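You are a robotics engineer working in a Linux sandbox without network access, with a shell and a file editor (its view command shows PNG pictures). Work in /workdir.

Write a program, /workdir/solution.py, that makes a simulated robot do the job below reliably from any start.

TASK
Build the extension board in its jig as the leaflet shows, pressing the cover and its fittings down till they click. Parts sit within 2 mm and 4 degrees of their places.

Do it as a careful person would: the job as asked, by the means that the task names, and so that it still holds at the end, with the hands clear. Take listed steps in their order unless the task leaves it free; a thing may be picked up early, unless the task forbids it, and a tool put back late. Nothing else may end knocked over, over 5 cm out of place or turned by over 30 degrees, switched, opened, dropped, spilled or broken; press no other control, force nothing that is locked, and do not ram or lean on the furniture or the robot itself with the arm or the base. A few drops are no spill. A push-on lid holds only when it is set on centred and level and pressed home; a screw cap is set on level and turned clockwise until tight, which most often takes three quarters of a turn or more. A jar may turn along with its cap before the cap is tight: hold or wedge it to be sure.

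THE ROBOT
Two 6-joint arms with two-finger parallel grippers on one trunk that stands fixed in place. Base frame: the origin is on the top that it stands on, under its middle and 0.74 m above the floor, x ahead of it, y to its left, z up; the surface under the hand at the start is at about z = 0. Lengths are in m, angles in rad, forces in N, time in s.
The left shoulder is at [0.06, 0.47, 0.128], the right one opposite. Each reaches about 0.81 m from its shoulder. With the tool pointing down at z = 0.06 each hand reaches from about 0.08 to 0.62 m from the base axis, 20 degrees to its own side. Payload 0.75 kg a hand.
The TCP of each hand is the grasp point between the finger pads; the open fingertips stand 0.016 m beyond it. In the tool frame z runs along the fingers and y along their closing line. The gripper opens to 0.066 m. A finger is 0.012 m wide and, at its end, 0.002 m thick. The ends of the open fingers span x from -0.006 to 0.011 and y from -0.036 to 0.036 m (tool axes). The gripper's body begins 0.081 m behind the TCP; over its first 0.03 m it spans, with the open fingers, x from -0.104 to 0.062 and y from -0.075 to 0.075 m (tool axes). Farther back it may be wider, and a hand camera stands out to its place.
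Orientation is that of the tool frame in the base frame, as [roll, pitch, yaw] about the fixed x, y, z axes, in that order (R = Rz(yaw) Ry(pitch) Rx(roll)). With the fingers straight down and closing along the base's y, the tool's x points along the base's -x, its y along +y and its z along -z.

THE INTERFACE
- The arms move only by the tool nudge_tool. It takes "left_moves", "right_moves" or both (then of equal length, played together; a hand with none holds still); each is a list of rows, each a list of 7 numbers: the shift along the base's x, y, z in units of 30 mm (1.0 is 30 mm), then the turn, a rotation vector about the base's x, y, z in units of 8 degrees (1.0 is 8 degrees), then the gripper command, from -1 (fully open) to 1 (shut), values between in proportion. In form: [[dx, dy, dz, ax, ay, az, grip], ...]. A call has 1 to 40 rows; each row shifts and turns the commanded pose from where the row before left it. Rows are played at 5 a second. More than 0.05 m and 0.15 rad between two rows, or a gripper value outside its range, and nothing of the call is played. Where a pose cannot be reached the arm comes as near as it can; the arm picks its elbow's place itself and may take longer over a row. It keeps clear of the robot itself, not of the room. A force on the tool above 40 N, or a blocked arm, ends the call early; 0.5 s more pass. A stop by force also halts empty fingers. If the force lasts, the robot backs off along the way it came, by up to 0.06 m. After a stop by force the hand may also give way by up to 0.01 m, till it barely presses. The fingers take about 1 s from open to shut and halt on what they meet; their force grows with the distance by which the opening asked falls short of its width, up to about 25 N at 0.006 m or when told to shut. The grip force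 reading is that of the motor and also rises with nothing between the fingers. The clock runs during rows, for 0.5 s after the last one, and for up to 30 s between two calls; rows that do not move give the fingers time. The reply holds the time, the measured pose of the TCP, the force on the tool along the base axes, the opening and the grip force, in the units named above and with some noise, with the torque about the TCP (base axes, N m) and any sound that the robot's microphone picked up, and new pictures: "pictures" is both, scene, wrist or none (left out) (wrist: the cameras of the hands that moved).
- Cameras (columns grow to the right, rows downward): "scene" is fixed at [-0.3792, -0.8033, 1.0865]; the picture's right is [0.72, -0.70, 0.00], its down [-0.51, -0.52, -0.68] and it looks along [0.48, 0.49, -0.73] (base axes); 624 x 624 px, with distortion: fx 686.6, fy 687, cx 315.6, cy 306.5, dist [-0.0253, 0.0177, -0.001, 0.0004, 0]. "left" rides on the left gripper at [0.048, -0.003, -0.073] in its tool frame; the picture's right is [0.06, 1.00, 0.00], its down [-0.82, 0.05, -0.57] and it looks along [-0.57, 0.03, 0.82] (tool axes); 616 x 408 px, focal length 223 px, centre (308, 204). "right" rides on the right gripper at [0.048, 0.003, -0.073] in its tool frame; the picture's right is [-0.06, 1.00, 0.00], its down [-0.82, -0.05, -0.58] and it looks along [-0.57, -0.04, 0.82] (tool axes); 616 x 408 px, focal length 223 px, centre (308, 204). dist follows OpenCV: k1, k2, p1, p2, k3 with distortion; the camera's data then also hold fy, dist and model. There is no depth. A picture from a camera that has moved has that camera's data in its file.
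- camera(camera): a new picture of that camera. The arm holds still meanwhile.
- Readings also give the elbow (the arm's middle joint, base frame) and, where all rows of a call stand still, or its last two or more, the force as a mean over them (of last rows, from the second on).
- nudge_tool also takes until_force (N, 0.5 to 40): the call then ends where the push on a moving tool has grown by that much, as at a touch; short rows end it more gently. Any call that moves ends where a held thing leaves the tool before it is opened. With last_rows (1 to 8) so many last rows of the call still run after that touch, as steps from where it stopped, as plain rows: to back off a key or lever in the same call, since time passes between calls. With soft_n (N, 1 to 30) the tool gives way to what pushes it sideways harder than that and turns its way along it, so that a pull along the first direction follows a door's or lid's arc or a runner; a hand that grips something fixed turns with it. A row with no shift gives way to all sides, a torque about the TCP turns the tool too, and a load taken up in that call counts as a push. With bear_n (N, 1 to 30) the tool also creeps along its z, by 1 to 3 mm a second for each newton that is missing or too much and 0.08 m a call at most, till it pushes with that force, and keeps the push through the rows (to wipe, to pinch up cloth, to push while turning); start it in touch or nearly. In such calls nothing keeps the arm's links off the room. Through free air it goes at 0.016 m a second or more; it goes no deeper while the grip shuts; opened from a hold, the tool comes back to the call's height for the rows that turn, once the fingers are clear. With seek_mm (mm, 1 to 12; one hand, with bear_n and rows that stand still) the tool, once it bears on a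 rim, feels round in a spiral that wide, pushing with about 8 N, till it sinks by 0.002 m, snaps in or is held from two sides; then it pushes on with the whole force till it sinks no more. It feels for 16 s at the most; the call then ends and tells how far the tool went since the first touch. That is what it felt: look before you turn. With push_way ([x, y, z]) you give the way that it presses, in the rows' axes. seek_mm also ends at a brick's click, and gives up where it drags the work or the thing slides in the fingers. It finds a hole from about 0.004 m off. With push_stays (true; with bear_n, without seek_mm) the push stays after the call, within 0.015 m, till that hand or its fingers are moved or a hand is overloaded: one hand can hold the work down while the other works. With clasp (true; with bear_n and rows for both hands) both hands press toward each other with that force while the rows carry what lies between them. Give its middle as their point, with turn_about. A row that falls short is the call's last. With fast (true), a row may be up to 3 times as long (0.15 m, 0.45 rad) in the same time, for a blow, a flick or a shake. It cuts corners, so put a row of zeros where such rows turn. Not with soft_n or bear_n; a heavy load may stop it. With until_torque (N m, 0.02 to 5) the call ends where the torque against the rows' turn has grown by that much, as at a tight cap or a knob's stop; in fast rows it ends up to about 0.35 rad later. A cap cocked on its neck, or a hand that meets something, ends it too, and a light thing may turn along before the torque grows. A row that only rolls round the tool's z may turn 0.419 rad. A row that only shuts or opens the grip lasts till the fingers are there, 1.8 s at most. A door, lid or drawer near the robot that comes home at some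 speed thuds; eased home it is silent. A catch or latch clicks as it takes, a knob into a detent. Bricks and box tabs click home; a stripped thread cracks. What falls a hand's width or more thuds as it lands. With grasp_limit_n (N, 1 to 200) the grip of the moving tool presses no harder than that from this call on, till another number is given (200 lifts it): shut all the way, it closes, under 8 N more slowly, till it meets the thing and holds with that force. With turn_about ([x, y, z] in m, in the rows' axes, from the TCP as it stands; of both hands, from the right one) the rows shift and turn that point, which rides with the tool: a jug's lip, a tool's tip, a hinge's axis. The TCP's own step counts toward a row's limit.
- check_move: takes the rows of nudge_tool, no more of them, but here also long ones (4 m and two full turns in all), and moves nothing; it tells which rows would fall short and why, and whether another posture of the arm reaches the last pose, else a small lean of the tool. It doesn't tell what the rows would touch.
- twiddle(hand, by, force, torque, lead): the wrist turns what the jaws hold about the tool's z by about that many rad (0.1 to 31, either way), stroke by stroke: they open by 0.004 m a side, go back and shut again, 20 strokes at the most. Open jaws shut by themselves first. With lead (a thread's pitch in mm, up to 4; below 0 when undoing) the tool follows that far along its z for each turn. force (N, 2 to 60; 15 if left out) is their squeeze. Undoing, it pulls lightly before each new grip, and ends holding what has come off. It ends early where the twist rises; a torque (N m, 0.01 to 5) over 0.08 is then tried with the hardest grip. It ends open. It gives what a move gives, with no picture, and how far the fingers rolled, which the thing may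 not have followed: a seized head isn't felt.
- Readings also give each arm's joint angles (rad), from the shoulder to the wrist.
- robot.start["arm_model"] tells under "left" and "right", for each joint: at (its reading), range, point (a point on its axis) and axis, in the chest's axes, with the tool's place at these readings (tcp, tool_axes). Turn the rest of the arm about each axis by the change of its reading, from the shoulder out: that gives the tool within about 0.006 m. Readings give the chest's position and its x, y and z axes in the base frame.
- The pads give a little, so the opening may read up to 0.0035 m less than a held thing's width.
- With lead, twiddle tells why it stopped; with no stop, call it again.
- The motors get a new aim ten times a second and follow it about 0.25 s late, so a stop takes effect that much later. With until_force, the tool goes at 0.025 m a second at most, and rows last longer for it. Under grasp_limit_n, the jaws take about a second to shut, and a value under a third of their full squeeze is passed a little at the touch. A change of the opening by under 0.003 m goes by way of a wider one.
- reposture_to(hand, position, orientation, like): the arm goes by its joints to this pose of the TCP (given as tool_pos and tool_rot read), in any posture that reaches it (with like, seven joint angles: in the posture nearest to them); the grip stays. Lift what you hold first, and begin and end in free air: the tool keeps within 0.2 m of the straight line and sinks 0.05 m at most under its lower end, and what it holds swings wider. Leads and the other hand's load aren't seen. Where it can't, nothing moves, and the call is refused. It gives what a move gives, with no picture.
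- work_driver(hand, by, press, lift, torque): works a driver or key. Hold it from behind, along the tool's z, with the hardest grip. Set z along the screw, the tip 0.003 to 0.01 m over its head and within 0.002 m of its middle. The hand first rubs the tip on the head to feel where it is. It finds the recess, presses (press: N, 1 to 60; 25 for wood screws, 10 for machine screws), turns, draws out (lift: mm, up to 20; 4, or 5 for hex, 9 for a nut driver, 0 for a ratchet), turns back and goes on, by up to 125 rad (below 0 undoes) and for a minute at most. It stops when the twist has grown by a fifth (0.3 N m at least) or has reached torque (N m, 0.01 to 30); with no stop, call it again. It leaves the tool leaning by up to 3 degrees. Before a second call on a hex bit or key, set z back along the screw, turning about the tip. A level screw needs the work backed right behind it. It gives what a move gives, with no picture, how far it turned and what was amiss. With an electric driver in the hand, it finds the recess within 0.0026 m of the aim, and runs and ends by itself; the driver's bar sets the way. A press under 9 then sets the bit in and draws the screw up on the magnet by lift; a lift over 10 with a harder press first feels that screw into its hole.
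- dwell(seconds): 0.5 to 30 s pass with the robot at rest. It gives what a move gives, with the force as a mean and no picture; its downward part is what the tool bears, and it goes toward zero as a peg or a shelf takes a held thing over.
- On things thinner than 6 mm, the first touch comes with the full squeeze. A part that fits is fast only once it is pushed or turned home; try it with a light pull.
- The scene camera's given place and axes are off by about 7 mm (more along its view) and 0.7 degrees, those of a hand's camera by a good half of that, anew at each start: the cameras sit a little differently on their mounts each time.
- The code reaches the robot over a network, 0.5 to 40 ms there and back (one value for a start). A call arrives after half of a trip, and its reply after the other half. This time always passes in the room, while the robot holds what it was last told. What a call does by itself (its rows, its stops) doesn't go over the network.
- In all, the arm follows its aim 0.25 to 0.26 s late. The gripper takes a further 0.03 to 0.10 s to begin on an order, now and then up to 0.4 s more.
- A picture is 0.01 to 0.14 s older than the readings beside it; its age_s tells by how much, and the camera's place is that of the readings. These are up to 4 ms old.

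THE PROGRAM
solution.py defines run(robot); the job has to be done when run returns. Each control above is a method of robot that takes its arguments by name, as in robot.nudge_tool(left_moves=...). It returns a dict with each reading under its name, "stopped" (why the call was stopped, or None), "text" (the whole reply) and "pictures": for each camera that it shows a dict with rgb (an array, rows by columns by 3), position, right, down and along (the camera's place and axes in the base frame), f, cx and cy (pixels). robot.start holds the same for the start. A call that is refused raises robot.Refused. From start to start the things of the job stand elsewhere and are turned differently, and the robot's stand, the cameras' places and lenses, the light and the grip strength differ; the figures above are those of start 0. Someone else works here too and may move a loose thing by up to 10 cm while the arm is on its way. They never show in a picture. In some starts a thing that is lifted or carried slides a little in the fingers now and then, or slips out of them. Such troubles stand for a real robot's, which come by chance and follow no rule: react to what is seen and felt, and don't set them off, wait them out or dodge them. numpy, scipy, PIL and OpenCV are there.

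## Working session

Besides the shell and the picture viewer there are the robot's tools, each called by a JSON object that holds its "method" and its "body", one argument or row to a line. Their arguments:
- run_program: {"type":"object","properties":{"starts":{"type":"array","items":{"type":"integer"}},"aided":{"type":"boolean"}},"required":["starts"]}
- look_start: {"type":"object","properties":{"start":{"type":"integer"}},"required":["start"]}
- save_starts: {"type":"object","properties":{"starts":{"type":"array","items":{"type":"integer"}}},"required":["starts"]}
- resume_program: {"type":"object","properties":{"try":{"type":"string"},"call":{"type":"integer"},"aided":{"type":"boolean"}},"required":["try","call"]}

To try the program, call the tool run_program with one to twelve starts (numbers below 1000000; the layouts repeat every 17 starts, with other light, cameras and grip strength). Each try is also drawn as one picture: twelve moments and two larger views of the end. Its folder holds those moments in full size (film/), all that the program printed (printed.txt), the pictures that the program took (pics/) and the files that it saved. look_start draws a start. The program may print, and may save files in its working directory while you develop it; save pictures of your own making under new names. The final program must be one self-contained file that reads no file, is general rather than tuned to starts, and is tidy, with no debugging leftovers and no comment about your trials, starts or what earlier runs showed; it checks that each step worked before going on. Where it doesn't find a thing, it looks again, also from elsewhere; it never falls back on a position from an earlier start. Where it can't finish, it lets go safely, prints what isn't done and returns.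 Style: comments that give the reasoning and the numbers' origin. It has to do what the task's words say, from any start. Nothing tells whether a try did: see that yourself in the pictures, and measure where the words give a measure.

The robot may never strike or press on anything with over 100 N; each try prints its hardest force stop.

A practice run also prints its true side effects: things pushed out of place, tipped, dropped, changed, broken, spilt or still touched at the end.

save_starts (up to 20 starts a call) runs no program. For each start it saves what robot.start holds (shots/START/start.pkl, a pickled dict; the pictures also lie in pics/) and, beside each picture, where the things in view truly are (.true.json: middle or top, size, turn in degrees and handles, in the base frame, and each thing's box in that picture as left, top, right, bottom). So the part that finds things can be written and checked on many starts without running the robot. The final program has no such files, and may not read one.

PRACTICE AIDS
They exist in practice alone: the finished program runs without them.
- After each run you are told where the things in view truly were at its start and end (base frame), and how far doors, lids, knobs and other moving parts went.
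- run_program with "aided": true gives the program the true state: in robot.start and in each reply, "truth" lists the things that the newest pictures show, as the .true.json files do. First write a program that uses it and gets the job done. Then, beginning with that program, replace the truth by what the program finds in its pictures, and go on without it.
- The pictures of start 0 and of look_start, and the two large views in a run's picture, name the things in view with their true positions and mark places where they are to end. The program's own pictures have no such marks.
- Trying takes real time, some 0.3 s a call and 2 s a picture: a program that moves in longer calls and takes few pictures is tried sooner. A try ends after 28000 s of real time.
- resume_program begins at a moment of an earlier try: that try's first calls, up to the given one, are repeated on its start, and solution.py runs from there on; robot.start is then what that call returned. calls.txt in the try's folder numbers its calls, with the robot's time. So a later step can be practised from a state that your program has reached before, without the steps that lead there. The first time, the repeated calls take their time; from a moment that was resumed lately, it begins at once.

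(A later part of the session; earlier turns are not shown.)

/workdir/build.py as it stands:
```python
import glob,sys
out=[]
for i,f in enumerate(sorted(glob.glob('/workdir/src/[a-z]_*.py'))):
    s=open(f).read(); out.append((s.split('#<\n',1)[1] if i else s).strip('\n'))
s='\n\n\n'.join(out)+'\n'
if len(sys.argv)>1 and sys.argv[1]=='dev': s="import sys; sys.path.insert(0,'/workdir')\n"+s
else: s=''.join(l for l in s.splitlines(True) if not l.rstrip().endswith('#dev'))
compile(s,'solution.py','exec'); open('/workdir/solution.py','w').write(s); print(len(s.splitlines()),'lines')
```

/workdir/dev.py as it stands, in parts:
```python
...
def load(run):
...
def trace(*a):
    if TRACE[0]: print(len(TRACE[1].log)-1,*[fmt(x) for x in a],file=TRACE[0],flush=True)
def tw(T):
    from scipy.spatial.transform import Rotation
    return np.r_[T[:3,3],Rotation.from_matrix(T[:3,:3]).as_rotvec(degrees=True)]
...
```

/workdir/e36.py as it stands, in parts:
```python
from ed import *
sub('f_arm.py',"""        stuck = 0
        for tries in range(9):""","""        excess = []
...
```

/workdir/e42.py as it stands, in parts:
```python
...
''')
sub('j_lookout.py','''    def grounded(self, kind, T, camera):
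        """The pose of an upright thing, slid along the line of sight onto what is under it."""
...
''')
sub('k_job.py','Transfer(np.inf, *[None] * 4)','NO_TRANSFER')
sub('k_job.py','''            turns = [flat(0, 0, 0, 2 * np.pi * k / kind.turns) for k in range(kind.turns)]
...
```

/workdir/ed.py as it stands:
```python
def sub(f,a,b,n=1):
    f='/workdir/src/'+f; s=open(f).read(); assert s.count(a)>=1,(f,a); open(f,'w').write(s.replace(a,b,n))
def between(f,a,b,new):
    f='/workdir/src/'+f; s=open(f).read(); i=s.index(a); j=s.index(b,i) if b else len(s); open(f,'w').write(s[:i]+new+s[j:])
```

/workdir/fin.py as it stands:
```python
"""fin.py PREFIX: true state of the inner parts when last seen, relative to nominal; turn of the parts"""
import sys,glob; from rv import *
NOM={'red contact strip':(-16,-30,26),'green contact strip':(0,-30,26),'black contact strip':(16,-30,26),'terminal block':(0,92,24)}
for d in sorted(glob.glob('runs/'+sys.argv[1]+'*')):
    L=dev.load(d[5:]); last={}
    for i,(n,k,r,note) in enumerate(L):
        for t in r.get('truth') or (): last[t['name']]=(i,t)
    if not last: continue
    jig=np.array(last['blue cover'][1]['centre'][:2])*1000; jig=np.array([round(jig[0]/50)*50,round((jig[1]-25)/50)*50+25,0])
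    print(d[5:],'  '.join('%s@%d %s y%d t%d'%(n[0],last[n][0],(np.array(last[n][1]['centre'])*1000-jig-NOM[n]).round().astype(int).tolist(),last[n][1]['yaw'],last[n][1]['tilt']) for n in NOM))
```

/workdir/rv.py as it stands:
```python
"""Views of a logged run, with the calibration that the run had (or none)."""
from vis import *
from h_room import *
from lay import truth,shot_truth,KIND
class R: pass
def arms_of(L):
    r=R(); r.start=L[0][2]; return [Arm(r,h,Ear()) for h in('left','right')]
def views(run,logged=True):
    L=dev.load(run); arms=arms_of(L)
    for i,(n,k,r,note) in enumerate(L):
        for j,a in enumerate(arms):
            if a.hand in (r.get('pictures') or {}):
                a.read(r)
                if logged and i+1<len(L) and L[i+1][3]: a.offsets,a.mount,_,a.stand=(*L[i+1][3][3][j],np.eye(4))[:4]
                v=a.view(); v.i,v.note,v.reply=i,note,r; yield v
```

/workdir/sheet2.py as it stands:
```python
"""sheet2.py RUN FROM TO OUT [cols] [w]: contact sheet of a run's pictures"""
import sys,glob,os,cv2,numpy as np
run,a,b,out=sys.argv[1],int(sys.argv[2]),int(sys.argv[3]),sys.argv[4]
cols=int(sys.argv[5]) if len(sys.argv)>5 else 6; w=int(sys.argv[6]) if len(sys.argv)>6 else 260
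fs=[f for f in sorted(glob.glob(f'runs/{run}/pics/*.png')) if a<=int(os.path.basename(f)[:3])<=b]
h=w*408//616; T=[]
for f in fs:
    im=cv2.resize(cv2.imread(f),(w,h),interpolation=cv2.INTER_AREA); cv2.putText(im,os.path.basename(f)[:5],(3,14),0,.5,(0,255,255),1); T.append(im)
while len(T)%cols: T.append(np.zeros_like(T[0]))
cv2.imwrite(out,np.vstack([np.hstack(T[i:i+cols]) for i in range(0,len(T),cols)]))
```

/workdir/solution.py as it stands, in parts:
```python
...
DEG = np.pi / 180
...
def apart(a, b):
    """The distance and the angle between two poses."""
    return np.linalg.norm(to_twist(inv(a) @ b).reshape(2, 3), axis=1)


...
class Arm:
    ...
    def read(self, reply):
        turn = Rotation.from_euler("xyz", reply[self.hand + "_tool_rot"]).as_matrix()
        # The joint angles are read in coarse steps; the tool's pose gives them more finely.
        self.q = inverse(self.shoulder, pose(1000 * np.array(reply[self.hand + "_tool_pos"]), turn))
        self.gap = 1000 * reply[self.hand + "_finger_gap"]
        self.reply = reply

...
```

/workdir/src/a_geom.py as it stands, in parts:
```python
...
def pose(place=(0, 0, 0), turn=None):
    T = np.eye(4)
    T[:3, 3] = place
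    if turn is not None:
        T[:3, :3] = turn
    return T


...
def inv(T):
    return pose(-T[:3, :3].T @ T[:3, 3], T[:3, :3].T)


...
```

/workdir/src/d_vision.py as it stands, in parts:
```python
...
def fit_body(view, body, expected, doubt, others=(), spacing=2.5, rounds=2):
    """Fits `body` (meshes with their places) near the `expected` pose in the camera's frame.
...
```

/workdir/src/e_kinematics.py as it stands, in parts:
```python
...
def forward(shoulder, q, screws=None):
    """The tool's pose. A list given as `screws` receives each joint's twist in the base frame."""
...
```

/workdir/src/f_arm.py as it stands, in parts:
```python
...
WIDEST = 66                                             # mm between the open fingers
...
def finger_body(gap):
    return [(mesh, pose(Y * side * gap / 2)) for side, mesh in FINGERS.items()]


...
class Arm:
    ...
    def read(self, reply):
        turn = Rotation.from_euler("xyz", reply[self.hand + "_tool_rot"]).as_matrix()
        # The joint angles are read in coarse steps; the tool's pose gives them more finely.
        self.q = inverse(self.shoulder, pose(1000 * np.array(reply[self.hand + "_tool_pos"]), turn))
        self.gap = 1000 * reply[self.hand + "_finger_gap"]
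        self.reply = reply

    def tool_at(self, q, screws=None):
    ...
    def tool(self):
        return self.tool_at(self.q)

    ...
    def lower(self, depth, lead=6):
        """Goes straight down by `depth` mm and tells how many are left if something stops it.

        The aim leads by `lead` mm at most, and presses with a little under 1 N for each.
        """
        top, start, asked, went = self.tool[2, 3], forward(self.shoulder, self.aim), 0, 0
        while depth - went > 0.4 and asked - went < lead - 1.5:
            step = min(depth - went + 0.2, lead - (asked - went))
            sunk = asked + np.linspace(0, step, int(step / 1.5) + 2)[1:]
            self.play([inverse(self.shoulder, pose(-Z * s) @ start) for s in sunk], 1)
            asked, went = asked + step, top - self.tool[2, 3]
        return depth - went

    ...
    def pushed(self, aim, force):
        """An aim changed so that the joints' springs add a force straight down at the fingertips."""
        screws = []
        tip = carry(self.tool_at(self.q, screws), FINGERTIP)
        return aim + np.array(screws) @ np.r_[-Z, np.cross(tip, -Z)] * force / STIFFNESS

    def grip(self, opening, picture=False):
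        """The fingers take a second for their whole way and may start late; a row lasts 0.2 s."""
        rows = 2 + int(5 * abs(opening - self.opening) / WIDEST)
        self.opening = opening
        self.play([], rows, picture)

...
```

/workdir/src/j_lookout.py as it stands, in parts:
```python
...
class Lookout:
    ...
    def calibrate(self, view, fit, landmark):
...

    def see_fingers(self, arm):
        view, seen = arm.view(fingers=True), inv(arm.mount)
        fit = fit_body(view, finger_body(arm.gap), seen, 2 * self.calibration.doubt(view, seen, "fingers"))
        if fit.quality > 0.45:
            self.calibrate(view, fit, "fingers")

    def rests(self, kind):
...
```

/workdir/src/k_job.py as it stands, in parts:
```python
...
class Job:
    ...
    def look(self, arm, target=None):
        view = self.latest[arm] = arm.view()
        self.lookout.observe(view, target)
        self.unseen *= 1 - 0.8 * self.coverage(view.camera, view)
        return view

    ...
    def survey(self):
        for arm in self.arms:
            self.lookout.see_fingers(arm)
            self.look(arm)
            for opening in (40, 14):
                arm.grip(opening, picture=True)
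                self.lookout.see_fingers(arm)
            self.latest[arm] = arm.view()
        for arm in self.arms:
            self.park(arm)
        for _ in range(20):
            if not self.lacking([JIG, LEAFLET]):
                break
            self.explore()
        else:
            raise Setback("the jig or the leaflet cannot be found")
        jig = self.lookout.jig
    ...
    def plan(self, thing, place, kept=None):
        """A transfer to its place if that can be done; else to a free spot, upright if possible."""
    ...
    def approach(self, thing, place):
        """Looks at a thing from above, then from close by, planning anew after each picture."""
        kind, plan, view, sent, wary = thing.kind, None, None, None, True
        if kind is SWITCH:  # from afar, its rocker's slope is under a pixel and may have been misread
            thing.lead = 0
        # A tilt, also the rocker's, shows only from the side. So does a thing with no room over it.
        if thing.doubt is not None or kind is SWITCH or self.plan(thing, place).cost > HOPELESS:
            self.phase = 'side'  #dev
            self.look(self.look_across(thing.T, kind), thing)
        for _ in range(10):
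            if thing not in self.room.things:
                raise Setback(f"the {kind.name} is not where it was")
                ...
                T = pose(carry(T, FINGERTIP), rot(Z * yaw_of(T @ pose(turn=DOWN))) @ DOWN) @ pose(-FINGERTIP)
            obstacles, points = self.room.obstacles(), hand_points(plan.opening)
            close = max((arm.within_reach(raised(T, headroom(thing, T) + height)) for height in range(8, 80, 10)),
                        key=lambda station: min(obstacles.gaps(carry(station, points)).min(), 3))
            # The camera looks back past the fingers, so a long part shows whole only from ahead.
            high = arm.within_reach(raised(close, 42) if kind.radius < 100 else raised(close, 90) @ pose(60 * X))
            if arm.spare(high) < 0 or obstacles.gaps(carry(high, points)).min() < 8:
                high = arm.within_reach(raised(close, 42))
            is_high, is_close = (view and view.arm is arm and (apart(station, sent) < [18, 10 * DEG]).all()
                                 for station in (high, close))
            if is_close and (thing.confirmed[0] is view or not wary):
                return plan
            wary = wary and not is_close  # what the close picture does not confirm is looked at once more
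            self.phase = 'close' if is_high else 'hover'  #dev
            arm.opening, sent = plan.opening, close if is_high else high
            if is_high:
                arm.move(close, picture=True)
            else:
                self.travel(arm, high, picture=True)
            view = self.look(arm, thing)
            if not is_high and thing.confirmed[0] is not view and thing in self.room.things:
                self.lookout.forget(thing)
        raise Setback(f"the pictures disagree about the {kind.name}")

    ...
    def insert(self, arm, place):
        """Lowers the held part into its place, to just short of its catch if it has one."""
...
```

```bash
cd /workdir && export OMP_NUM_THREADS=1 && python - <<'E'
from ed import sub
sub('j_lookout.py','''    def see_fingers(self, arm):
        view, seen = arm.view(fingers=True), inv(arm.mount)
        fit = fit_body(view, finger_body(arm.gap), seen, 2 * self.calibration.doubt(view, seen, "fingers"))
        if fit.quality > 0.45:
            self.calibrate(view, fit, "fingers")
''','''    def see_fingers(self, arm, shots):
        """Finds where a camera sits on its hand, from a view and the fingers' body at each of some openings.

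        Black fingers match weakly in dim light, and almost as well from 10 mm nearer or farther. So the
        fits begin at three distances, and the result that best suits all the pictures is taken.
        """
        seen = inv(arm.mount)
        doubt = self.calibration.doubt(shots[0][0], seen, "fingers")
        guesses = [fit_body(view, body, pose(Z * shift) @ seen, doubt).T
                   for view, body in shots for shift in (-7, 0, 7)]
        fits = max(([fit_body(view, body, guess, doubt / 16) for view, body in shots] for guess in guesses),
                   key=lambda fits: sum(fit.quality for fit in fits))
        for (view, _), fit in zip(shots, fits):
            trace('fingers', fit.quality, tw(seen @ inv(fit.T)))  #dev
            if fit.quality > 0.3:
                self.calibrate(view, fit, "fingers")
''',1)
sub('k_job.py','''            self.lookout.see_fingers(arm)
            self.look(arm)
            for opening in (40, 14):
                arm.grip(opening, picture=True)
                self.lookout.see_fingers(arm)
            self.latest[arm] = arm.view()
''','''            shots = []
            for opening in (14, 40, WIDEST):
                arm.grip(opening, picture=True)
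                shots.insert(0, (arm.view(fingers=True), finger_body(arm.gap)))
            self.lookout.see_fingers(arm, shots)
            self.look(arm)
            arm.grip(14, picture=True)  # the hand is slimmest so, and hides least to its sides
            self.latest[arm] = arm.view()
''',1)
sub('f_arm.py','''        self.gap = 1000 * reply[self.hand + "_finger_gap"]
''','''        self.gap = 1000 * reply[self.hand + "_finger_gap"]
        self.push = reply[self.hand + "_contact_force"][2]
''',1)
sub('f_arm.py','''        The aim leads by `lead` mm at most, and presses with a little under 1 N for each.
        """
        top, start, asked, went = self.tool[2, 3], forward(self.shoulder, self.aim), 0, 0
        while depth - went > 0.4 and asked - went < lead - 1.5:
            step = min(depth - went + 0.2, lead - (asked - went))
''','''        The aim leads by `lead` mm at most, and at arm's length presses with about 1 N for each. Near its
        base the arm is five times as stiff; so no step is worth more than 10 N, and 12 N end the way.
        """
        top, start, asked, went = self.tool[2, 3], forward(self.shoulder, self.aim), 0, 0
        stride, most = (start - forward(self.shoulder, self.pushed(self.aim, 10)))[2, 3], self.push + 12
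        while depth - went > 0.4 and asked - went < lead - 1.5 and self.push < most:
            step = min(depth - went + 0.2, lead - (asked - went), stride)
''',1)
E
python build.py dev; python sheet2.py 064_start421 160 215 /tmp/a.png 5 330; grep -n "\.push\b" src/*.py
```

```text
2452 lines
src/f_arm.py:77:        self.push = reply[self.hand + "_contact_force"][2]
src/f_arm.py:204:        stride, most = (start - forward(self.shoulder, self.pushed(self.aim, 10)))[2, 3], self.push + 12
src/f_arm.py:205:        while depth - went > 0.4 and asked - went < lead - 1.5 and self.push < most:
```

View /tmp/a.png

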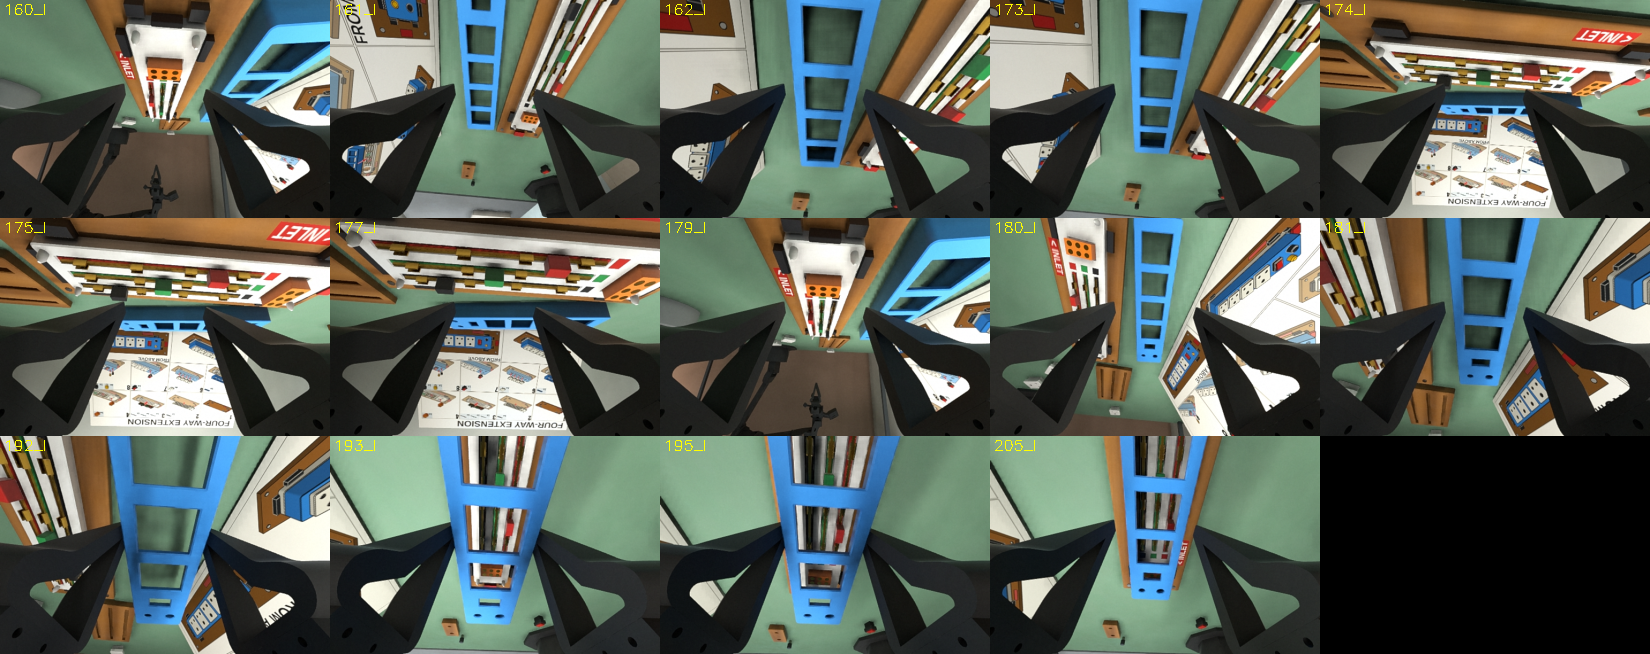

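```bash
cd /workdir && cat runs/05[4-9]*/trace.txt | grep "EV setback" | cut -d' ' -f4- | cut -c1-90 | sort | uniq -c | sort -rn | head -30; ls -d runs/05[4-9]* | wc -l; grep -B12 "do not get down" runs/0[45]*/trace.txt | grep "plan\|home\|do not get" | cut -c1-200 | tail -40
```

```text
      7 terminal block hover the terminal block is not where it was
      7 switch verify the switch does not lie in its place
      7 socket hover the socket is not where it was
      7 socket hover the socket cannot be taken where it lies
      6 switch explore the switch cannot be found
      6 socket verify the socket does not lie in its place
      6 pilot lens verify the pilot lens does not lie in its place
      6 fuse holder verify the fuse holder does not lie in its place
      5 socket close the socket is not where it was
      4 terminal block explore the terminal block cannot be found
      4 switch insert something is in the way of the left hand
      3 switch side the switch is not where it was
      3 switch hover the switch is not where it was
      3 cover lift the left arm was stopped in row 6 (left hand): the held thing left the tool; th
      3 cover aside something is in the way of the left hand
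      2 switch open the switch had to be put down and taken another way
      2 pilot lens descend the fingers do not get down beside the pilot lens
      1 switch aside the right arm was stopped in row 8 (right hand): the held thing left the tool
      1 switch aside the left arm was stopped in row 9 (left hand): the held thing left the tool; 
      1 switch aside the left arm was stopped in row 12 (left hand): the held thing left the tool;
      1 socket hover the right arm was stopped in row 32 (right hand): the force on the tool passe
      1 shell carry the left arm was stopped in row 8 (left hand): the held thing left the tool; t
      1 red strip verify the red strip does not lie in its place
      1 pilot lens press the pilot lens does not click
      1 fuse holder hover the fuse holder is not where it was
      1 cover verify the terminal block has come out of its place
      1 cover press something is in the way of the left hand
      1 cover lift the right arm was stopped in row 6 (right hand): the held thing left the tool; 
      1 cover descend the cover has snapped in under the fingers
      1 cover carry the left arm was stopped in row 8 (left hand): the held thing left the tool; t
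41
runs/050_start122/trace.txt-151 plan cover right -0.61 66 [410.3 -23.4 0.0] [4.0 0.0 -26.5 -0.0 -0.0 -180.0] [300.3 22.0 22.0]
runs/050_start122/trace.txt-152 plan cover right -0.61 66 [410.6 -23.4 0.0] [4.0 0.0 -26.5 -0.0 -0.0 -180.0] [300.4 22.2 22.0]
runs/050_start122/trace.txt-153 home [-0.1 1.5 1.1] 0.25
runs/050_start122/trace.txt-154 home [-1.3 -0.8 -0.8] 0.23
runs/050_start122/trace.txt-155 home [1.2 1.6 6.5] 0.43
runs/050_start122/trace.txt-156 home [0.4 1.6 6.7] 0.31
runs/050_start122/trace.txt-157 home [1.0 0.5 6.0] 0.24
runs/050_start122/trace.txt-158 home [0.7 0.3 1.8] 0.24
runs/050_start122/trace.txt:163 EV setback cover descend the fingers do not get down beside the cover
runs/051_start127/trace.txt-148 plan cover left -0.36 66 [431.2 10.7 0.0] [-2.4 0.0 -27.4 0.0 -6.0 0.0] [299.7 26.7 22.0]
runs/051_start127/trace.txt-149 plan cover left -0.36 66 [431.8 9.8 0.0] [-2.4 0.0 -27.4 0.0 -6.0 0.0] [300.0 26.4 22.0]
runs/051_start127/trace.txt-150 home [1.6 0.6 3.5] 0.25
runs/051_start127/trace.txt-151 home [0.7 -1.6 7.9] 0.37
runs/051_start127/trace.txt-152 home [0.8 -1.4 7.3] 0.35
runs/051_start127/trace.txt-153 home [-0.4 -0.5 3.0] 0.16
runs/051_start127/trace.txt:157 EV setback cover descend the fingers do not get down beside the cover
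runs/055_start141/trace.txt-368 plan pilot lens left 0.15 24 [315.5 35.7 44.4] [2.0 -3.5 -24.5 0.0 0.0 120.0] [316.7 35.7 41.2]
runs/055_start141/trace.txt-369 home [1.7 -0.9 4.3] 0.38
runs/055_start141/trace.txt-370 home [0.7 0.6 3.7] 0.17
runs/055_start141/trace.txt-371 home [-1.0 -0.6 2.9] 0.21
runs/055_start141/trace.txt-372 home [-0.9 1.0 -1.7] 0.16
runs/055_start141/trace.txt-373 home [0.9 -0.6 1.7] 0.15
runs/055_start141/trace.txt:376 EV setback pilot lens descend the fingers do not get down beside the pilot lens
runs/057_start140/trace.txt-341 plan pilot lens left -0.17 28 [321.7 36.2 45.0] [2.0 -3.5 -24.5 0.0 0.0 120.0] [322.4 35.2 41.0]
runs/057_start140/trace.txt-342 plan pilot lens left -0.24 28 [321.9 36.1 45.8] [2.0 -3.5 -24.5 0.0 0.0 120.0] [322.2 34.9 41.4]
runs/057_start140/trace.txt-343 home [1.4 -0.4 6.1] 0.51
runs/057_start140/trace.txt-344 home [0.1 0.3 3.4] 0.14
runs/057_start140/trace.txt-345 home [0.3 -0.9 2.6] 0.13
runs/057_start140/trace.txt:348 EV setback pilot lens descend the fingers do not get down beside the pilot lens
```

{"method": "run_program", "body": {
  "starts": [419,164,421,312,68,306],
  "aided": true
}}

```text
start 419: the program ran to its end; ended at 980 s after 389 calls; force stops 0; side effects: none; picture: runs/067_start419/film.png
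truly, at the start (base frame, m): white lower shell middle [0.191, 0.308, 0.011], turned 78.0 degrees; red contact strip middle [0.118, -0.22, 0.012], turned -116.0 degrees; green contact strip middle [0.473, -0.145, 0.012], turned -86.0 degrees; black contact strip middle [0.43, -0.346, 0.012], turned 110.0 degrees; terminal block middle [0.383, 0.266, 0.01], turned 173.0 degrees; blue cover middle [0.405, 0.053, 0.014], turned -92.0 degrees; socket insert middle [0.208, -0.005, 0.01], turned -99.0 degrees; socket insert middle [0.207, -0.2, 0.01], turned 84.0 degrees; socket insert middle [0.327, -0.511, 0.01], turned 96.0 degrees; socket insert middle [0.524, -0.363, 0.01], turned -90.0 degrees; switch module middle [0.137, 0.038, 0.011], turned 108.0 degrees; fuse holder middle [0.397, 0.468, 0.011], turned 28.0 degrees; pilot lens middle [0.48, 0.124, 0.01], turned 8.0 degrees; strip stand middle [0.33, -0.325, 0.006], turned -90.0 degrees; small parts stand middle [0.405, 0.345, 0.007], turned -90.0 degrees; leaflet middle [0.614, -0.067, 0.133], turned -88.0 degrees
truly, at the end (base frame, m): white lower shell middle [0.3, -0.023, 0.021], turned -90.0 degrees; blue cover middle [0.3, -0.025, 0.036], turned -90.0 degrees; socket insert middle [0.3, 0.014, 0.049], turned -90.0 degrees; socket insert middle [0.3, -0.032, 0.049], turned -90.0 degrees; socket insert middle [0.3, -0.124, 0.049], turned -90.0 degrees; socket insert middle [0.3, -0.078, 0.049], turned -90.0 degrees; switch module middle [0.301, 0.054, 0.05], turned -90.0 degrees; fuse holder middle [0.287, 0.084, 0.052], turned 172.0 degrees; pilot lens middle [0.314, 0.084, 0.051], turned -155.0 degrees; strip stand middle [0.33, -0.325, 0.006], turned -90.0 degrees; small parts stand middle [0.405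, 0.345, 0.007], turned -90.0 degrees; white tray middle [0.235, 0.87, 0.013], turned -90.0 degrees
Setback: the right hand has lost its load.
Setback: the red strip had to be put down and taken another way.

start 164: the program ran to its end; ended at 974 s after 390 calls; force stops 0; side effects: none; picture: runs/067_start164/film.png
truly, at the start (base frame, m): white lower shell middle [0.191, 0.308, 0.011], turned 78.0 degrees; red contact strip middle [0.118, -0.22, 0.012], turned -116.0 degrees; green contact strip middle [0.473, -0.145, 0.012], turned -86.0 degrees; black contact strip middle [0.43, -0.346, 0.012], turned 110.0 degrees; terminal block middle [0.383, 0.266, 0.01], turned 173.0 degrees; blue cover middle [0.405, 0.053, 0.014], turned -92.0 degrees; socket insert middle [0.208, -0.005, 0.01], turned -99.0 degrees; socket insert middle [0.207, -0.2, 0.01], turned 84.0 degrees; socket insert middle [0.327, -0.511, 0.01], turned 96.0 degrees; socket insert middle [0.524, -0.363, 0.01], turned -90.0 degrees; switch module middle [0.137, 0.038, 0.011], turned 108.0 degrees; fuse holder middle [0.397, 0.468, 0.011], turned 28.0 degrees; pilot lens middle [0.48, 0.124, 0.01], turned 8.0 degrees; strip stand middle [0.33, -0.325, 0.006], turned -90.0 degrees; leaflet middle [0.614, -0.067, 0.133], turned -88.0 degrees; small parts stand middle [0.405, 0.345, 0.007], turned -90.0 degrees
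truly, at the end (base frame, m): white lower shell middle [0.3, -0.023, 0.021], turned -90.0 degrees; blue cover middle [0.3, -0.024, 0.036], turned -90.0 degrees; socket insert middle [0.3, 0.015, 0.049], turned -90.0 degrees; socket insert middle [0.3, -0.031, 0.049], turned -90.0 degrees; socket insert middle [0.3, -0.123, 0.049], turned -90.0 degrees; socket insert middle [0.3, -0.077, 0.049], turned -90.0 degrees; switch module middle [0.301, 0.055, 0.05], turned -90.0 degrees; fuse holder middle [0.287, 0.085, 0.052], turned 176.0 degrees; pilot lens middle [0.314, 0.085, 0.051], turned -116.0 degrees; strip stand middle [0.33, -0.325, 0.006], turned -90.0 degrees; small parts stand middle [0.405, 0.345, 0.007], turned -90.0 degrees; white tray middle [0.235, 0.87, 0.013], turned -90.0 degrees
Setback: the terminal block is not where it was.

start 421: the program ran to its end; ended at 876 s after 367 calls; force stops 0; side effects: none; picture: runs/067_start421/film.png
truly, at the start (base frame, m): white lower shell middle [0.306, 0.361, 0.011], turned -85.0 degrees; red contact strip middle [0.347, -0.258, 0.017], turned -91.0 degrees; green contact strip middle [0.38, -0.259, 0.017], turned -91.0 degrees; black contact strip middle [0.511, -0.314, 0.012], turned -83.0 degrees; terminal block middle [0.114, 0.283, 0.01], turned 24.0 degrees; blue cover middle [0.413, 0.042, 0.014], turned 99.0 degrees; socket insert middle [0.106, -0.294, 0.01], turned 104.0 degrees; socket insert middle [0.144, -0.121, 0.01], turned 175.0 degrees; socket insert middle [0.36, -0.458, 0.01], turned -172.0 degrees; socket insert middle [0.186, -0.206, 0.01], turned 150.0 degrees; switch module middle [0.161, 0.323, 0.011], turned 155.0 degrees; fuse holder middle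 [0.38, 0.47, 0.011], turned -70.0 degrees; pilot lens middle [0.593, 0.331, 0.01], turned 34.0 degrees; strip stand middle [0.347, -0.258, 0.006], turned -91.0 degrees; leaflet middle [0.58, 0.025, 0.133], turned -91.0 degrees; small parts stand middle [0.405, 0.395, 0.007], turned -90.0 degrees
truly, at the end (base frame, m): white lower shell middle [0.3, 0.027, 0.021], turned -90.0 degrees; blue cover middle [0.3, 0.025, 0.036], turned -90.0 degrees; socket insert middle [0.3, 0.018, 0.049], turned -90.0 degrees; socket insert middle [0.3, -0.074, 0.049], turned -90.0 degrees; socket insert middle [0.3, 0.064, 0.049], turned -90.0 degrees; socket insert middle [0.3, -0.028, 0.049], turned -90.0 degrees; switch module middle [0.301, 0.104, 0.05], turned -90.0 degrees; fuse holder middle [0.287, 0.134, 0.052], turned -113.0 degrees; pilot lens middle [0.314, 0.134, 0.051], turned 46.0 degrees; small parts stand middle [0.405, 0.395, 0.007], turned -90.0 degrees; strip stand middle [0.345, -0.259, 0.006], turned -91.0 degrees

start 312: the program ran to its end; ended at 870 s after 371 calls; force stops 0; side effects: none; picture: runs/067_start312/film.png
truly, at the start (base frame, m): white lower shell middle [0.332, 0.338, 0.011], turned -91.0 degrees; red contact strip middle [0.355, -0.279, 0.017], turned -95.0 degrees; green contact strip middle [0.119, -0.193, 0.012], turned 57.0 degrees; black contact strip middle [0.322, -0.276, 0.017], turned -95.0 degrees; terminal block middle [0.299, 0.513, 0.01], turned -97.0 degrees; blue cover middle [0.401, 0.027, 0.014], turned -89.0 degrees; socket insert middle [0.112, -0.022, 0.01], turned -98.0 degrees; socket insert middle [0.27, -0.466, 0.01], turned -129.0 degrees; socket insert middle [0.458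, -0.297, 0.01], turned 32.0 degrees; socket insert middle [0.549, -0.304, 0.01], turned 90.0 degrees; switch module middle [0.404, 0.311, 0.011], turned -89.0 degrees; fuse holder middle [0.397, 0.237, 0.011], turned 52.0 degrees; pilot lens middle [0.118, 0.178, 0.01], turned -113.0 degrees; strip stand middle [0.355, -0.279, 0.006], turned -95.0 degrees; leaflet middle [0.586, 0.007, 0.133], turned -96.0 degrees; small parts stand middle [0.405, 0.395, 0.007], turned -90.0 degrees
truly, at the end (base frame, m): white lower shell middle [0.299, 0.027, 0.021], turned -90.0 degrees; blue cover middle [0.299, 0.026, 0.036], turned -90.0 degrees; socket insert middle [0.3, 0.065, 0.049], turned -90.0 degrees; socket insert middle [0.299, -0.027, 0.049], turned -90.0 degrees; socket insert middle [0.299, 0.019, 0.049], turned -90.0 degrees; socket insert middle [0.299, -0.073, 0.049], turned -90.0 degrees; switch module middle [0.3, 0.105, 0.05], turned -90.0 degrees; fuse holder middle [0.286, 0.135, 0.052], turned -8.0 degrees; pilot lens middle [0.313, 0.134, 0.051], turned 18.0 degrees; strip stand middle [0.351, -0.28, 0.006], turned -95.0 degrees

start 68: the program ran to its end; ended at 892 s after 358 calls; force stops 0; side effects: none; picture: runs/067_start68/film.png
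truly, at the start (base frame, m): white lower shell middle [0.281, 0.282, 0.011], turned -90.0 degrees; red contact strip middle [0.29, -0.361, 0.017], turned -87.0 degrees; green contact strip middle [0.323, -0.359, 0.017], turned -87.0 degrees; black contact strip middle [0.214, -0.405, 0.012], turned -87.0 degrees; terminal block middle [0.113, 0.043, 0.01], turned 57.0 degrees; blue cover middle [0.371, -0.031, 0.014], turned 99.0 degrees; socket insert middle [0.413, -0.527, 0.01], turned 1.0 degrees; socket insert middle [0.033, -0.188, 0.01], turned 9.0 degrees; socket insert middle [0.436, -0.344, 0.01], turned -104.0 degrees; socket insert middle [0.568, -0.358, 0.01], turned -127.0 degrees; switch module middle [0.214, 0.3, 0.011], turned -31.0 degrees; fuse holder middle [0.408, 0.237, 0.011], turned 43.0 degrees; pilot lens middle [0.401, 0.491, 0.01], turned -99.0 degrees; leaflet middle [0.565, -0.043, 0.133], turned -90.0 degrees; strip stand middle [0.29, -0.361, 0.006], turned -87.0 degrees; small parts stand middle [0.355, 0.345, 0.007], turned -90.0 degrees
truly, at the end (base frame, m): white lower shell middle [0.25, -0.024, 0.021], turned -90.0 degrees; blue cover middle [0.25, -0.025, 0.036], turned -90.0 degrees; socket insert middle [0.25, -0.032, 0.049], turned -90.0 degrees; socket insert middle [0.25, -0.078, 0.049], turned -90.0 degrees; socket insert middle [0.25, -0.124, 0.049], turned -90.0 degrees; socket insert middle [0.25, 0.014, 0.049], turned -90.0 degrees; switch module middle [0.25, 0.054, 0.05], turned -90.0 degrees; fuse holder middle [0.236, 0.084, 0.052], turned 115.0 degrees; pilot lens middle [0.263, 0.084, 0.051], turned -33.0 degrees; strip stand middle [0.288, -0.361, 0.006], turned -87.0 degrees; small parts stand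 middle [0.355, 0.345, 0.007], turned -90.0 degrees

start 306: the program ran to its end; ended at 884 s after 373 calls; force stops 0; side effects: none; picture: runs/067_start306/film.png
truly, at the start (base frame, m): white lower shell middle [0.281, 0.282, 0.011], turned -90.0 degrees; red contact strip middle [0.29, -0.361, 0.017], turned -87.0 degrees; green contact strip middle [0.322, -0.359, 0.017], turned -87.0 degrees; black contact strip middle [0.214, -0.405, 0.012], turned -87.0 degrees; terminal block middle [0.113, 0.043, 0.01], turned 57.0 degrees; blue cover middle [0.371, -0.031, 0.014], turned 99.0 degrees; socket insert middle [0.413, -0.527, 0.01], turned 1.0 degrees; socket insert middle [0.033, -0.188, 0.01], turned 9.0 degrees; socket insert middle [0.436, -0.344, 0.01], turned -104.0 degrees; socket insert middle [0.568, -0.358, 0.01], turned -127.0 degrees; switch module middle [0.214, 0.3, 0.011], turned -31.0 degrees; fuse holder middle [0.408, 0.237, 0.011], turned 43.0 degrees; pilot lens middle [0.401, 0.491, 0.01], turned -99.0 degrees; leaflet middle [0.565, -0.043, 0.133], turned -90.0 degrees; strip stand middle [0.29, -0.361, 0.006], turned -87.0 degrees; small parts stand middle [0.355, 0.345, 0.007], turned -90.0 degrees
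truly, at the end (base frame, m): white lower shell middle [0.25, -0.024, 0.021], turned -90.0 degrees; blue cover middle [0.25, -0.025, 0.036], turned -90.0 degrees; socket insert middle [0.25, -0.032, 0.049], turned -90.0 degrees; socket insert middle [0.25, -0.078, 0.049], turned -90.0 degrees; socket insert middle [0.25, -0.124, 0.049], turned -90.0 degrees; socket insert middle [0.25, 0.014, 0.049], turned -91.0 degrees; switch module middle [0.251, 0.054, 0.05], turned -90.0 degrees; fuse holder middle [0.237, 0.084, 0.052], turned 113.0 degrees; pilot lens middle [0.264, 0.084, 0.051], turned -41.0 degrees; strip stand middle [0.287, -0.362, 0.006], turned -87.0 degrees; small parts stand middle [0.355, 0.345, 0.007], turned -90.0 degrees
Setback: the pictures disagree about the black strip.
```

```bash
cd /workdir && export OMP_NUM_THREADS=1 && for r in runs/067*; do echo $r $(grep " fingers " $r/trace.txt | cut -d' ' -f3-6 | tr '\n' ' ') seeks $(grep -c "EV seek" $r/trace.txt); done; python fin.py 067; echo; grep -n "lost its load" runs/067_start419/trace.txt; n=$(grep -n "lost its load" runs/067_start419/trace.txt | cut -d: -f1); sed -n "$((n-26)),$((n+22))p" runs/067_start419/trace.txt | cut -c1-190; echo; n=$(grep -n "disagree" runs/067_start306/trace.txt | cut -d: -f1); sed -n "$((n-45)),$((n+12))p" runs/067_start306/trace.txt | grep "black\|EV" | cut -c1-170
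```

```text
runs/067_start164 0.73 [-2.5 -0.8 10.2 0.70 [-2.5 -0.9 10.3 0.70 [-2.5 -1.0 10.7 0.47 [-4.1 2.3 -0.3 0.37 [-4.0 2.3 -0.4 0.43 [-4.1 2.3 -0.4 seeks 1
runs/067_start306 0.84 [0.1 -0.6 -4.6 0.89 [0.0 -0.7 -4.3 0.83 [-0.0 -1.1 -2.7 0.82 [-4.5 1.8 -1.3 0.75 [-4.5 1.9 -1.5 0.73 [-4.3 1.3 0.9 seeks 1
runs/067_start312 0.56 [-2.9 0.7 -0.1 0.55 [-2.9 0.7 -0.1 0.52 [-2.9 0.8 -0.6 0.74 [-0.5 1.0 -0.9 0.73 [-0.5 0.9 -0.8 0.70 [-0.5 0.8 -0.3 seeks 1
runs/067_start419 0.42 [0.2 3.6 -9.4 0.41 [0.2 3.6 -9.2 0.38 [0.2 3.5 -9.0 0.78 [5.2 -2.7 -1.1 0.84 [5.3 -2.7 -0.8 0.83 [5.1 -3.2 1.8 seeks 2
runs/067_start421 0.72 [-0.6 -1.0 -1.3 0.76 [-0.6 -1.1 -0.9 0.74 [-0.6 -1.4 0.3 0.78 [-3.6 -5.5 -1.1 0.75 [-3.8 -5.8 -1.0 0.72 [-3.7 -6.3 2.6 seeks 2
runs/067_start68 0.71 [1.0 2.2 4.2 0.69 [0.9 2.1 4.5 0.62 [0.9 2.0 4.6 0.45 [2.4 4.8 -5.1 0.43 [2.4 4.9 -5.4 0.41 [2.4 5.1 -6.4 seeks 3
067_start164 r@390 [0, 0, 0] y-90 t0  g@390 [1, 1, 0] y90 t0  b@390 [0, 0, 0] y-90 t0  t@319 [1, 0, 0] y90 t0
067_start306 r@373 [1, 0, 0] y-90 t0  g@373 [1, -1, 0] y-90 t0  b@373 [1, 0, 0] y-90 t0  t@373 [1, 0, 0] y-90 t0
067_start312 r@371 [-1, 0, 0] y-90 t0  g@371 [-1, 1, 0] y90 t0  b@371 [-1, 1, 0] y-90 t0  t@371 [0, 1, 0] y91 t0
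067_start419 r@389 [0, 0, 0] y-90 t0  g@389 [0, 1, 0] y90 t0  b@389 [0, 1, 0] y-90 t0  t@389 [1, 0, 0] y90 t0
067_start421 r@367 [0, 0, 0] y-90 t0  g@367 [0, 0, 0] y-90 t0  b@278 [-1, 1, 0] y-90 t0  t@367 [0, 0, 0] y-90 t0
067_start68 r@358 [0, 0, 0] y-90 t0  g@358 [0, 0, 0] y-90 t0  b@358 [0, 0, 0] y-90 t0  t@358 [0, 0, 0] y-90 t0

137:55 EV setback red strip lift the right hand has lost its load
37 hand 0.14 0.39 1546 [0.0 -0.7 0.0 -0.1 0.1 -0.3] [-0.2 -0.0 5.9 -0.1 -0.4 -0.3] 57.10
37 EV slid
37 truth [-5.4 -1.4 0.7 -0.1 0.0 0.1]
37 reg 0.64 239 [-0.1 0.9 -0.3 0.1 -0.1 -0.1]
38 hand 0.39 0.38 1532 [0.1 0.0 0.0 0.0 0.0 0.1] [0.1 -0.0 0.2 -0.1 -0.1 -0.0] 57.10
38 truth [-4.6 -1.2 0.4 -0.0 0.0 0.1]
38 reg 0.60 256 [0.2 0.3 -0.1 0.1 -0.2 0.0]
39 home [1.4 -0.0 2.2] 0.09
40 home [0.3 -0.2 -0.3] 0.09
40 over [-0.2 -0.3 11.8 -0.1 0.2 0.0]
43 in [-0.0 0.2 -0.2 0.1 0.1 -0.0] False [-4.3 -1.1 0.2 0.0 0.0 0.1]
46 reg 0.37 2494 [1.0 -0.6 0.1 0.0 0.0 -0.1]
46 board 0.40 1654 [-0.5 0.2 -0.2 0.2 -0.1 -0.0]
46 seat shell 0.39 0.39 1659 [0.6 0.4 0.5] [-0.2 0.2 -0.1 0.2 -0.0 0.0] [-0.5 0.1 -0.0 0.2 -0.2 -0.1]
46 truth [-3.7 -1.4 0.2 0.1 0.0 0.2]
46 == red strip 147.90
46 plan red strip right 0.22 24 [122.1 -217.9 0.0] [50.0 0.0 -30.0 -0.0 -0.0 -180.0] [287.7 -53.1 13.8]
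48 reg 0.60 584 [-1.1 0.6 -0.2 0.1 0.0 -0.1]
48 board 0.60 291 [-0.9 -0.0 0.1 0.1 0.0 -0.2]
48 fit red strip 0 0.61 0.55 423 7.23 [121.4 -217.8 0.0]
48 plan red strip right -0.78 24 [122.1 -218.6 0.0] [50.0 0.0 -30.0 -0.0 -0.0 -180.0] [287.6 -52.1 13.9]
49 fit socket 0 0.87 0.66 164 6.97 [208.9 -199.0 0.0]
49 fit red strip 0 0.53 0.46 511 11.49 [122.1 -216.9 0.0]
49 plan red strip right -0.78 24 [121.8 -218.5 0.0] [50.0 0.0 -30.0 -0.0 -0.0 -180.0] [287.4 -52.4 14.0]
50 home [-0.3 0.1 -1.2] 0.11
54 grasp 6.70 [-0.1 0.2 0.6 0.0 0.1 0.3] [-3.8 -1.5 -0.5 0.1 0.0 0.0]
55 EV setback red strip lift the right hand has lost its load
55 == red strip 155.50
57 EV adrift [-0.3 -2.7 -2.5 -0.4 4.0 -0.4]
58 reg 0.65 692 [-0.6 -0.7 0.8 -0.0 0.1 0.1]
58 board 0.71 480 [-0.9 -0.1 0.0 0.1 -0.0 -0.1]
58 fit strip stand 0 0.67 0.71 498 77.96 [335.1 -323.1 0.0]
58 fit red strip 0 0.50 0.17 498 1.93 [115.7 -210.8 0.0]
58 fit red strip 1 0.74 0.45 504 10.03 [120.1 -216.4 3.9]
58 fit red strip 2 0.73 0.33 305 5.83 [113.2 -214.0 23.0]
58 reject red strip 3 0.49 0.36 502 8.06 [121.5 -215.5 3.9]
58 new red strip 1 1.19 [120.6 -216.0 1.4]
58 fit black strip 0 0.34 0.47 201 4.61 [429.7 -342.8 0.0]
59 reject terminal block 0 0.28 0.11 231 1.64 [109.1 -170.5 0.0]
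59 reject terminal block 0 0.27 0.10 223 1.50 [98.8 -203.2 0.0]
59 fit red strip 1 0.52 0.37 809 20.48 [118.3 -215.0 3.9]
59 fit red strip 1 0.52 0.37 809 20.48 [120.6 -216.0 1.4]
59 reject red strip 0 0.27 0.08 880 0.72 [101.0 -208.5 0.0]
59 fit red strip 1 0.52 0.33 826 9.57 [116.8 -216.6 3.9]
59 reject red strip 2 0.39 0.17 726 4.59 [91.8 -208.3 23.0]
59 reject red strip 3 0.43 0.29 824 8.29 [119.1 -216.2 3.9]
59 plan red strip right 14.32 32 [120.7 -216.2 1.5] [46.0 8.5 -30.9 39.0 -39.0 83.7] [120.0 -120.0 0.0]
60 reg 0.40 343 [-0.4 0.1 -0.5 -0.1 0.0 -0.0]
60 board 0.43 113 [-0.9 1.3 0.4 -0.1 -0.0 -0.0]

87 == black strip 138.00
87 plan black strip right 1.41 15 [216.6 -406.0 0.0] [-50.0 0.0 -30.0 0.0 0.0 0.0] [267.7 -54.9 14.0]
89 fit black strip 0 0.70 0.44 303 11.88 [214.3 -406.4 0.0]
89 fit black strip 0 0.70 0.43 304 11.78 [216.6 -406.0 0.0]
89 plan black strip right 1.88 15 [214.0 -405.1 0.0] [-51.6 0.0 -30.0 0.0 6.0 0.0] [267.7 -54.9 14.0]
90 fit black strip 0 0.67 0.41 321 14.82 [214.1 -404.5 0.0]
90 plan black strip right 1.15 15 [214.9 -405.0 0.0] [-51.6 0.0 -30.0 0.0 6.0 0.0] [267.7 -54.9 14.0]
91 fit black strip 0 0.72 0.41 333 18.05 [214.2 -405.2 0.0]
91 plan black strip right 1.71 15 [214.2 -405.1 0.0] [-51.6 0.0 -30.0 0.0 6.0 0.0] [267.7 -54.9 14.0]
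92 fit black strip 0 0.68 0.39 400 21.54 [215.3 -404.6 0.0]
92 plan black strip right 1.17 15 [214.9 -404.8 0.0] [-51.6 0.0 -30.0 0.0 6.0 0.0] [267.7 -54.9 14.0]
93 fit black strip 0 0.71 0.40 378 24.77 [214.2 -405.4 0.0]
93 plan black strip right 1.91 15 [214.0 -405.0 0.0] [-51.6 0.0 -30.0 0.0 6.0 0.0] [267.7 -54.9 14.0]
94 fit black strip 0 0.67 0.40 339 27.61 [214.7 -403.8 0.0]
94 plan black strip right 1.24 15 [214.7 -404.9 0.0] [-51.6 0.0 -30.0 0.0 6.0 0.0] [267.7 -54.9 14.0]
95 fit black strip 0 0.70 0.41 333 31.60 [213.6 -405.3 0.0]
95 plan black strip right 1.83 15 [214.1 -404.9 0.0] [-51.6 0.0 -30.0 0.0 6.0 0.0] [267.7 -54.9 14.0]
96 fit black strip 0 0.68 0.43 319 34.84 [214.8 -404.0 0.0]
96 plan black strip right 1.27 15 [214.6 -404.9 0.0] [-51.6 0.0 -30.0 0.0 6.0 0.0] [267.7 -54.9 14.0]
97 fit black strip 0 0.70 0.42 340 38.39 [214.2 -404.0 0.0]
97 plan black strip right 1.71 15 [214.2 -405.1 0.0] [-51.6 0.0 -30.0 0.0 6.0 0.0] [267.7 -54.9 14.0]
98 fit black strip 0 0.68 0.40 286 41.36 [214.6 -404.2 0.0]
98 EV setback black strip hover the pictures disagree about the black strip
98 == black strip 138.00
100 plan black strip right 2.74 15 [214.5 -404.9 0.0] [-51.6 0.0 -30.0 0.0 6.0 0.0] [267.7 -54.9 14.0]
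101 fit black strip 0 0.70 0.41 349 44.84 [214.8 -403.8 0.0]
101 plan black strip right 1.69 15 [214.7 -404.9 0.0] [-51.6 0.0 -30.0 0.0 6.0 0.0] [267.7 -54.9 14.0]
102 fit black strip 0 0.68 0.42 339 48.16 [214.2 -405.8 0.0]
```

```bash
cd /workdir && export OMP_NUM_THREADS=1 && python - <<'E'
from rv import *
L=dev.load('067_start306')
for i in range(87,112):
    n,k,r,note=L[i]; print(i,note[0],note[1],r['right_tool_pos'],r['right_tool_rot'])
E
cat runs/0[56]*/trace.txt | grep -c disagree
```

```text
87 green strip verify [0.2675, -0.0588, 0.0693] [-3.137, 0.622, 0.007]
88 black strip hover [0.2372, -0.4372, 0.1576] [-3.123, -0.04, 1.958]
89 black strip hover [0.2195, -0.4559, 0.0883] [3.14, -0.002, 1.636]
90 black strip hover [0.2167, -0.4561, 0.1557] [3.141, -0.105, 1.63]
91 black strip hover [0.2167, -0.4561, 0.0857] [3.137, -0.108, 1.632]
92 black strip hover [0.2156, -0.4568, 0.1562] [3.136, -0.11, 1.627]
93 black strip hover [0.2162, -0.4546, 0.0869] [3.137, -0.105, 1.633]
94 black strip hover [0.2164, -0.4561, 0.1573] [3.138, -0.107, 1.633]
95 black strip hover [0.2178, -0.4563, 0.0881] [3.141, -0.107, 1.627]
96 black strip hover [0.2166, -0.4566, 0.1574] [3.14, -0.107, 1.632]
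97 black strip hover [0.217, -0.4549, 0.0873] [3.14, -0.112, 1.649]
98 black strip hover [0.2176, -0.4555, 0.1566] [3.14, -0.108, 1.627]
99 black strip recover [0.2181, -0.4556, 0.1716] [3.138, -0.107, 1.625]
100 black strip recover [0.2182, -0.4556, 0.1718] [3.138, -0.107, 1.625]
101 black strip hover [0.2168, -0.4547, 0.1274] [3.136, -0.108, 1.628]
102 black strip hover [0.2175, -0.4553, 0.0868] [3.136, -0.108, 1.632]
103 black strip hover [0.2162, -0.4559, 0.1566] [3.136, -0.105, 1.633]
104 black strip hover [0.218, -0.4573, 0.0875] [-3.142, -0.112, 1.641]
105 black strip hover [0.216, -0.4569, 0.1568] [3.14, -0.106, 1.634]
106 black strip close [0.2173, -0.4573, 0.1148] [3.142, -0.105, 1.635]
107 black strip descend [0.217, -0.4556, 0.0403] [-3.141, -0.107, 1.633]
108 black strip descend [0.2167, -0.4555, 0.038] [-3.141, -0.107, 1.632]
109 black strip descend [0.2165, -0.455, 0.0336] [-3.142, -0.107, 1.63]
110 black strip descend [0.2163, -0.4552, 0.0304] [-3.142, -0.107, 1.63]
111 black strip descend [0.2165, -0.4548, 0.0292] [3.142, -0.107, 1.628]
2
```

```bash
cd /workdir && export OMP_NUM_THREADS=1 && python - <<'E'
from ed import sub
sub('k_job.py','''        kind, plan, view, sent, wary = thing.kind, None, None, None, True
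''','''        kind, plan, view, sent, low, wary = thing.kind, None, None, None, False, True
''',1)
sub('k_job.py','''            is_high, is_close = (view and view.arm is arm and (apart(station, sent) < [18, 10 * DEG]).all()
                                 for station in (high, close))
''','''            unchanged = view and view.arm is arm and (apart(T, sent) < [18, 10 * DEG]).all()
            is_high, is_close = unchanged and not low, unchanged and low
''',1)
sub('k_job.py','''            arm.opening, sent = plan.opening, close if is_high else high
''','''            arm.opening, sent, low = plan.opening, T, is_high
''',1)
E
python build.py && python -c "import ast;ast.parse(open('/workdir/solution.py').read())" && cp solution.py old/final_068.py && rm -rf old/src17 && cp -r src old/src17; diff solution.py old/final_064.py; grep -n "#dev\|trace(\|truth\|open(" solution.py; awk 'length>125' solution.py | wc -l
```

```text
2395 lines
759d758
<         self.push = reply[self.hand + "_contact_force"][2]
879,880c878
<         The aim leads by `lead` mm at most, and at arm's length presses with about 1 N for each. Near its
<         base the arm is five times as stiff; so no step is worth more than 10 N, and 12 N end the way.
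---
>         The aim leads by `lead` mm at most, and presses with a little under 1 N for each.
883,885c881,882
<         stride, most = (start - forward(self.shoulder, self.pushed(self.aim, 10)))[2, 3], self.push + 12
<         while depth - went > 0.4 and asked - went < lead - 1.5 and self.push < most:
<             step = min(depth - went + 0.2, lead - (asked - went), stride)
---
>         while depth - went > 0.4 and asked - went < lead - 1.5:
>             step = min(depth - went + 0.2, lead - (asked - went))
1606,1620c1603,1607
<     def see_fingers(self, arm, shots):
<         """Finds where a camera sits on its hand, from a view and the fingers' body at each of some openings.
< 
<         Black fingers match weakly in dim light, and almost as well from 10 mm nearer or farther. So the
<         fits begin at three distances, and the result that best suits all the pictures is taken.
<         """
<         seen = inv(arm.mount)
<         doubt = self.calibration.doubt(shots[0][0], seen, "fingers")
<         guesses = [fit_body(view, body, pose(Z * shift) @ seen, doubt).T
<                    for view, body in shots for shift in (-7, 0, 7)]
<         fits = max(([fit_body(view, body, guess, doubt / 16) for view, body in shots] for guess in guesses),
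<                    key=lambda fits: sum(fit.quality for fit in fits))
<         for (view, _), fit in zip(shots, fits):
<             if fit.quality > 0.3:
<                 self.calibrate(view, fit, "fingers")
---
>     def see_fingers(self, arm):
>         view, seen = arm.view(fingers=True), inv(arm.mount)
>         fit = fit_body(view, finger_body(arm.gap), seen, 2 * self.calibration.doubt(view, seen, "fingers"))
>         if fit.quality > 0.45:
>             self.calibrate(view, fit, "fingers")
2027,2031c2014
<             shots = []
<             for opening in (14, 40, WIDEST):
<                 arm.grip(opening, picture=True)
<                 shots.insert(0, (arm.view(fingers=True), finger_body(arm.gap)))
<             self.lookout.see_fingers(arm, shots)
---
>             self.lookout.see_fingers(arm)
2033c2016,2018
<             arm.grip(14, picture=True)  # the hand is slimmest so, and hides least to its sides
---
>             for opening in (40, 14):
>                 arm.grip(opening, picture=True)
>                 self.lookout.see_fingers(arm)
2093c2078
<         kind, plan, view, sent, low, wary = thing.kind, None, None, None, False, True
---
>         kind, plan, view, sent, wary = thing.kind, None, None, None, True
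2116,2117c2101,2102
<             unchanged = view and view.arm is arm and (apart(T, sent) < [18, 10 * DEG]).all()
<             is_high, is_close = unchanged and not low, unchanged and low
---
>             is_high, is_close = (view and view.arm is arm and (apart(station, sent) < [18, 10 * DEG]).all()
>                                  for station in (high, close))
2121c2106
<             arm.opening, sent, low = plan.opening, T, is_high
---
>             arm.opening, sent = plan.opening, close if is_high else high
1275:    repeats = sum(np.linalg.norm((T - other)[:2, 3]) < 70 and np.trace(T[:3, :3] @ other[:3, :3].T) > 2.85
1320:    A channel that is at the `ceiling` may be brighter in truth, and so says nothing about the light.
1725:            error = np.sqrt(np.trace(self.calibration.doubt(view, seen, "jig")[:3, :3])) if self.jig else 20
0
```

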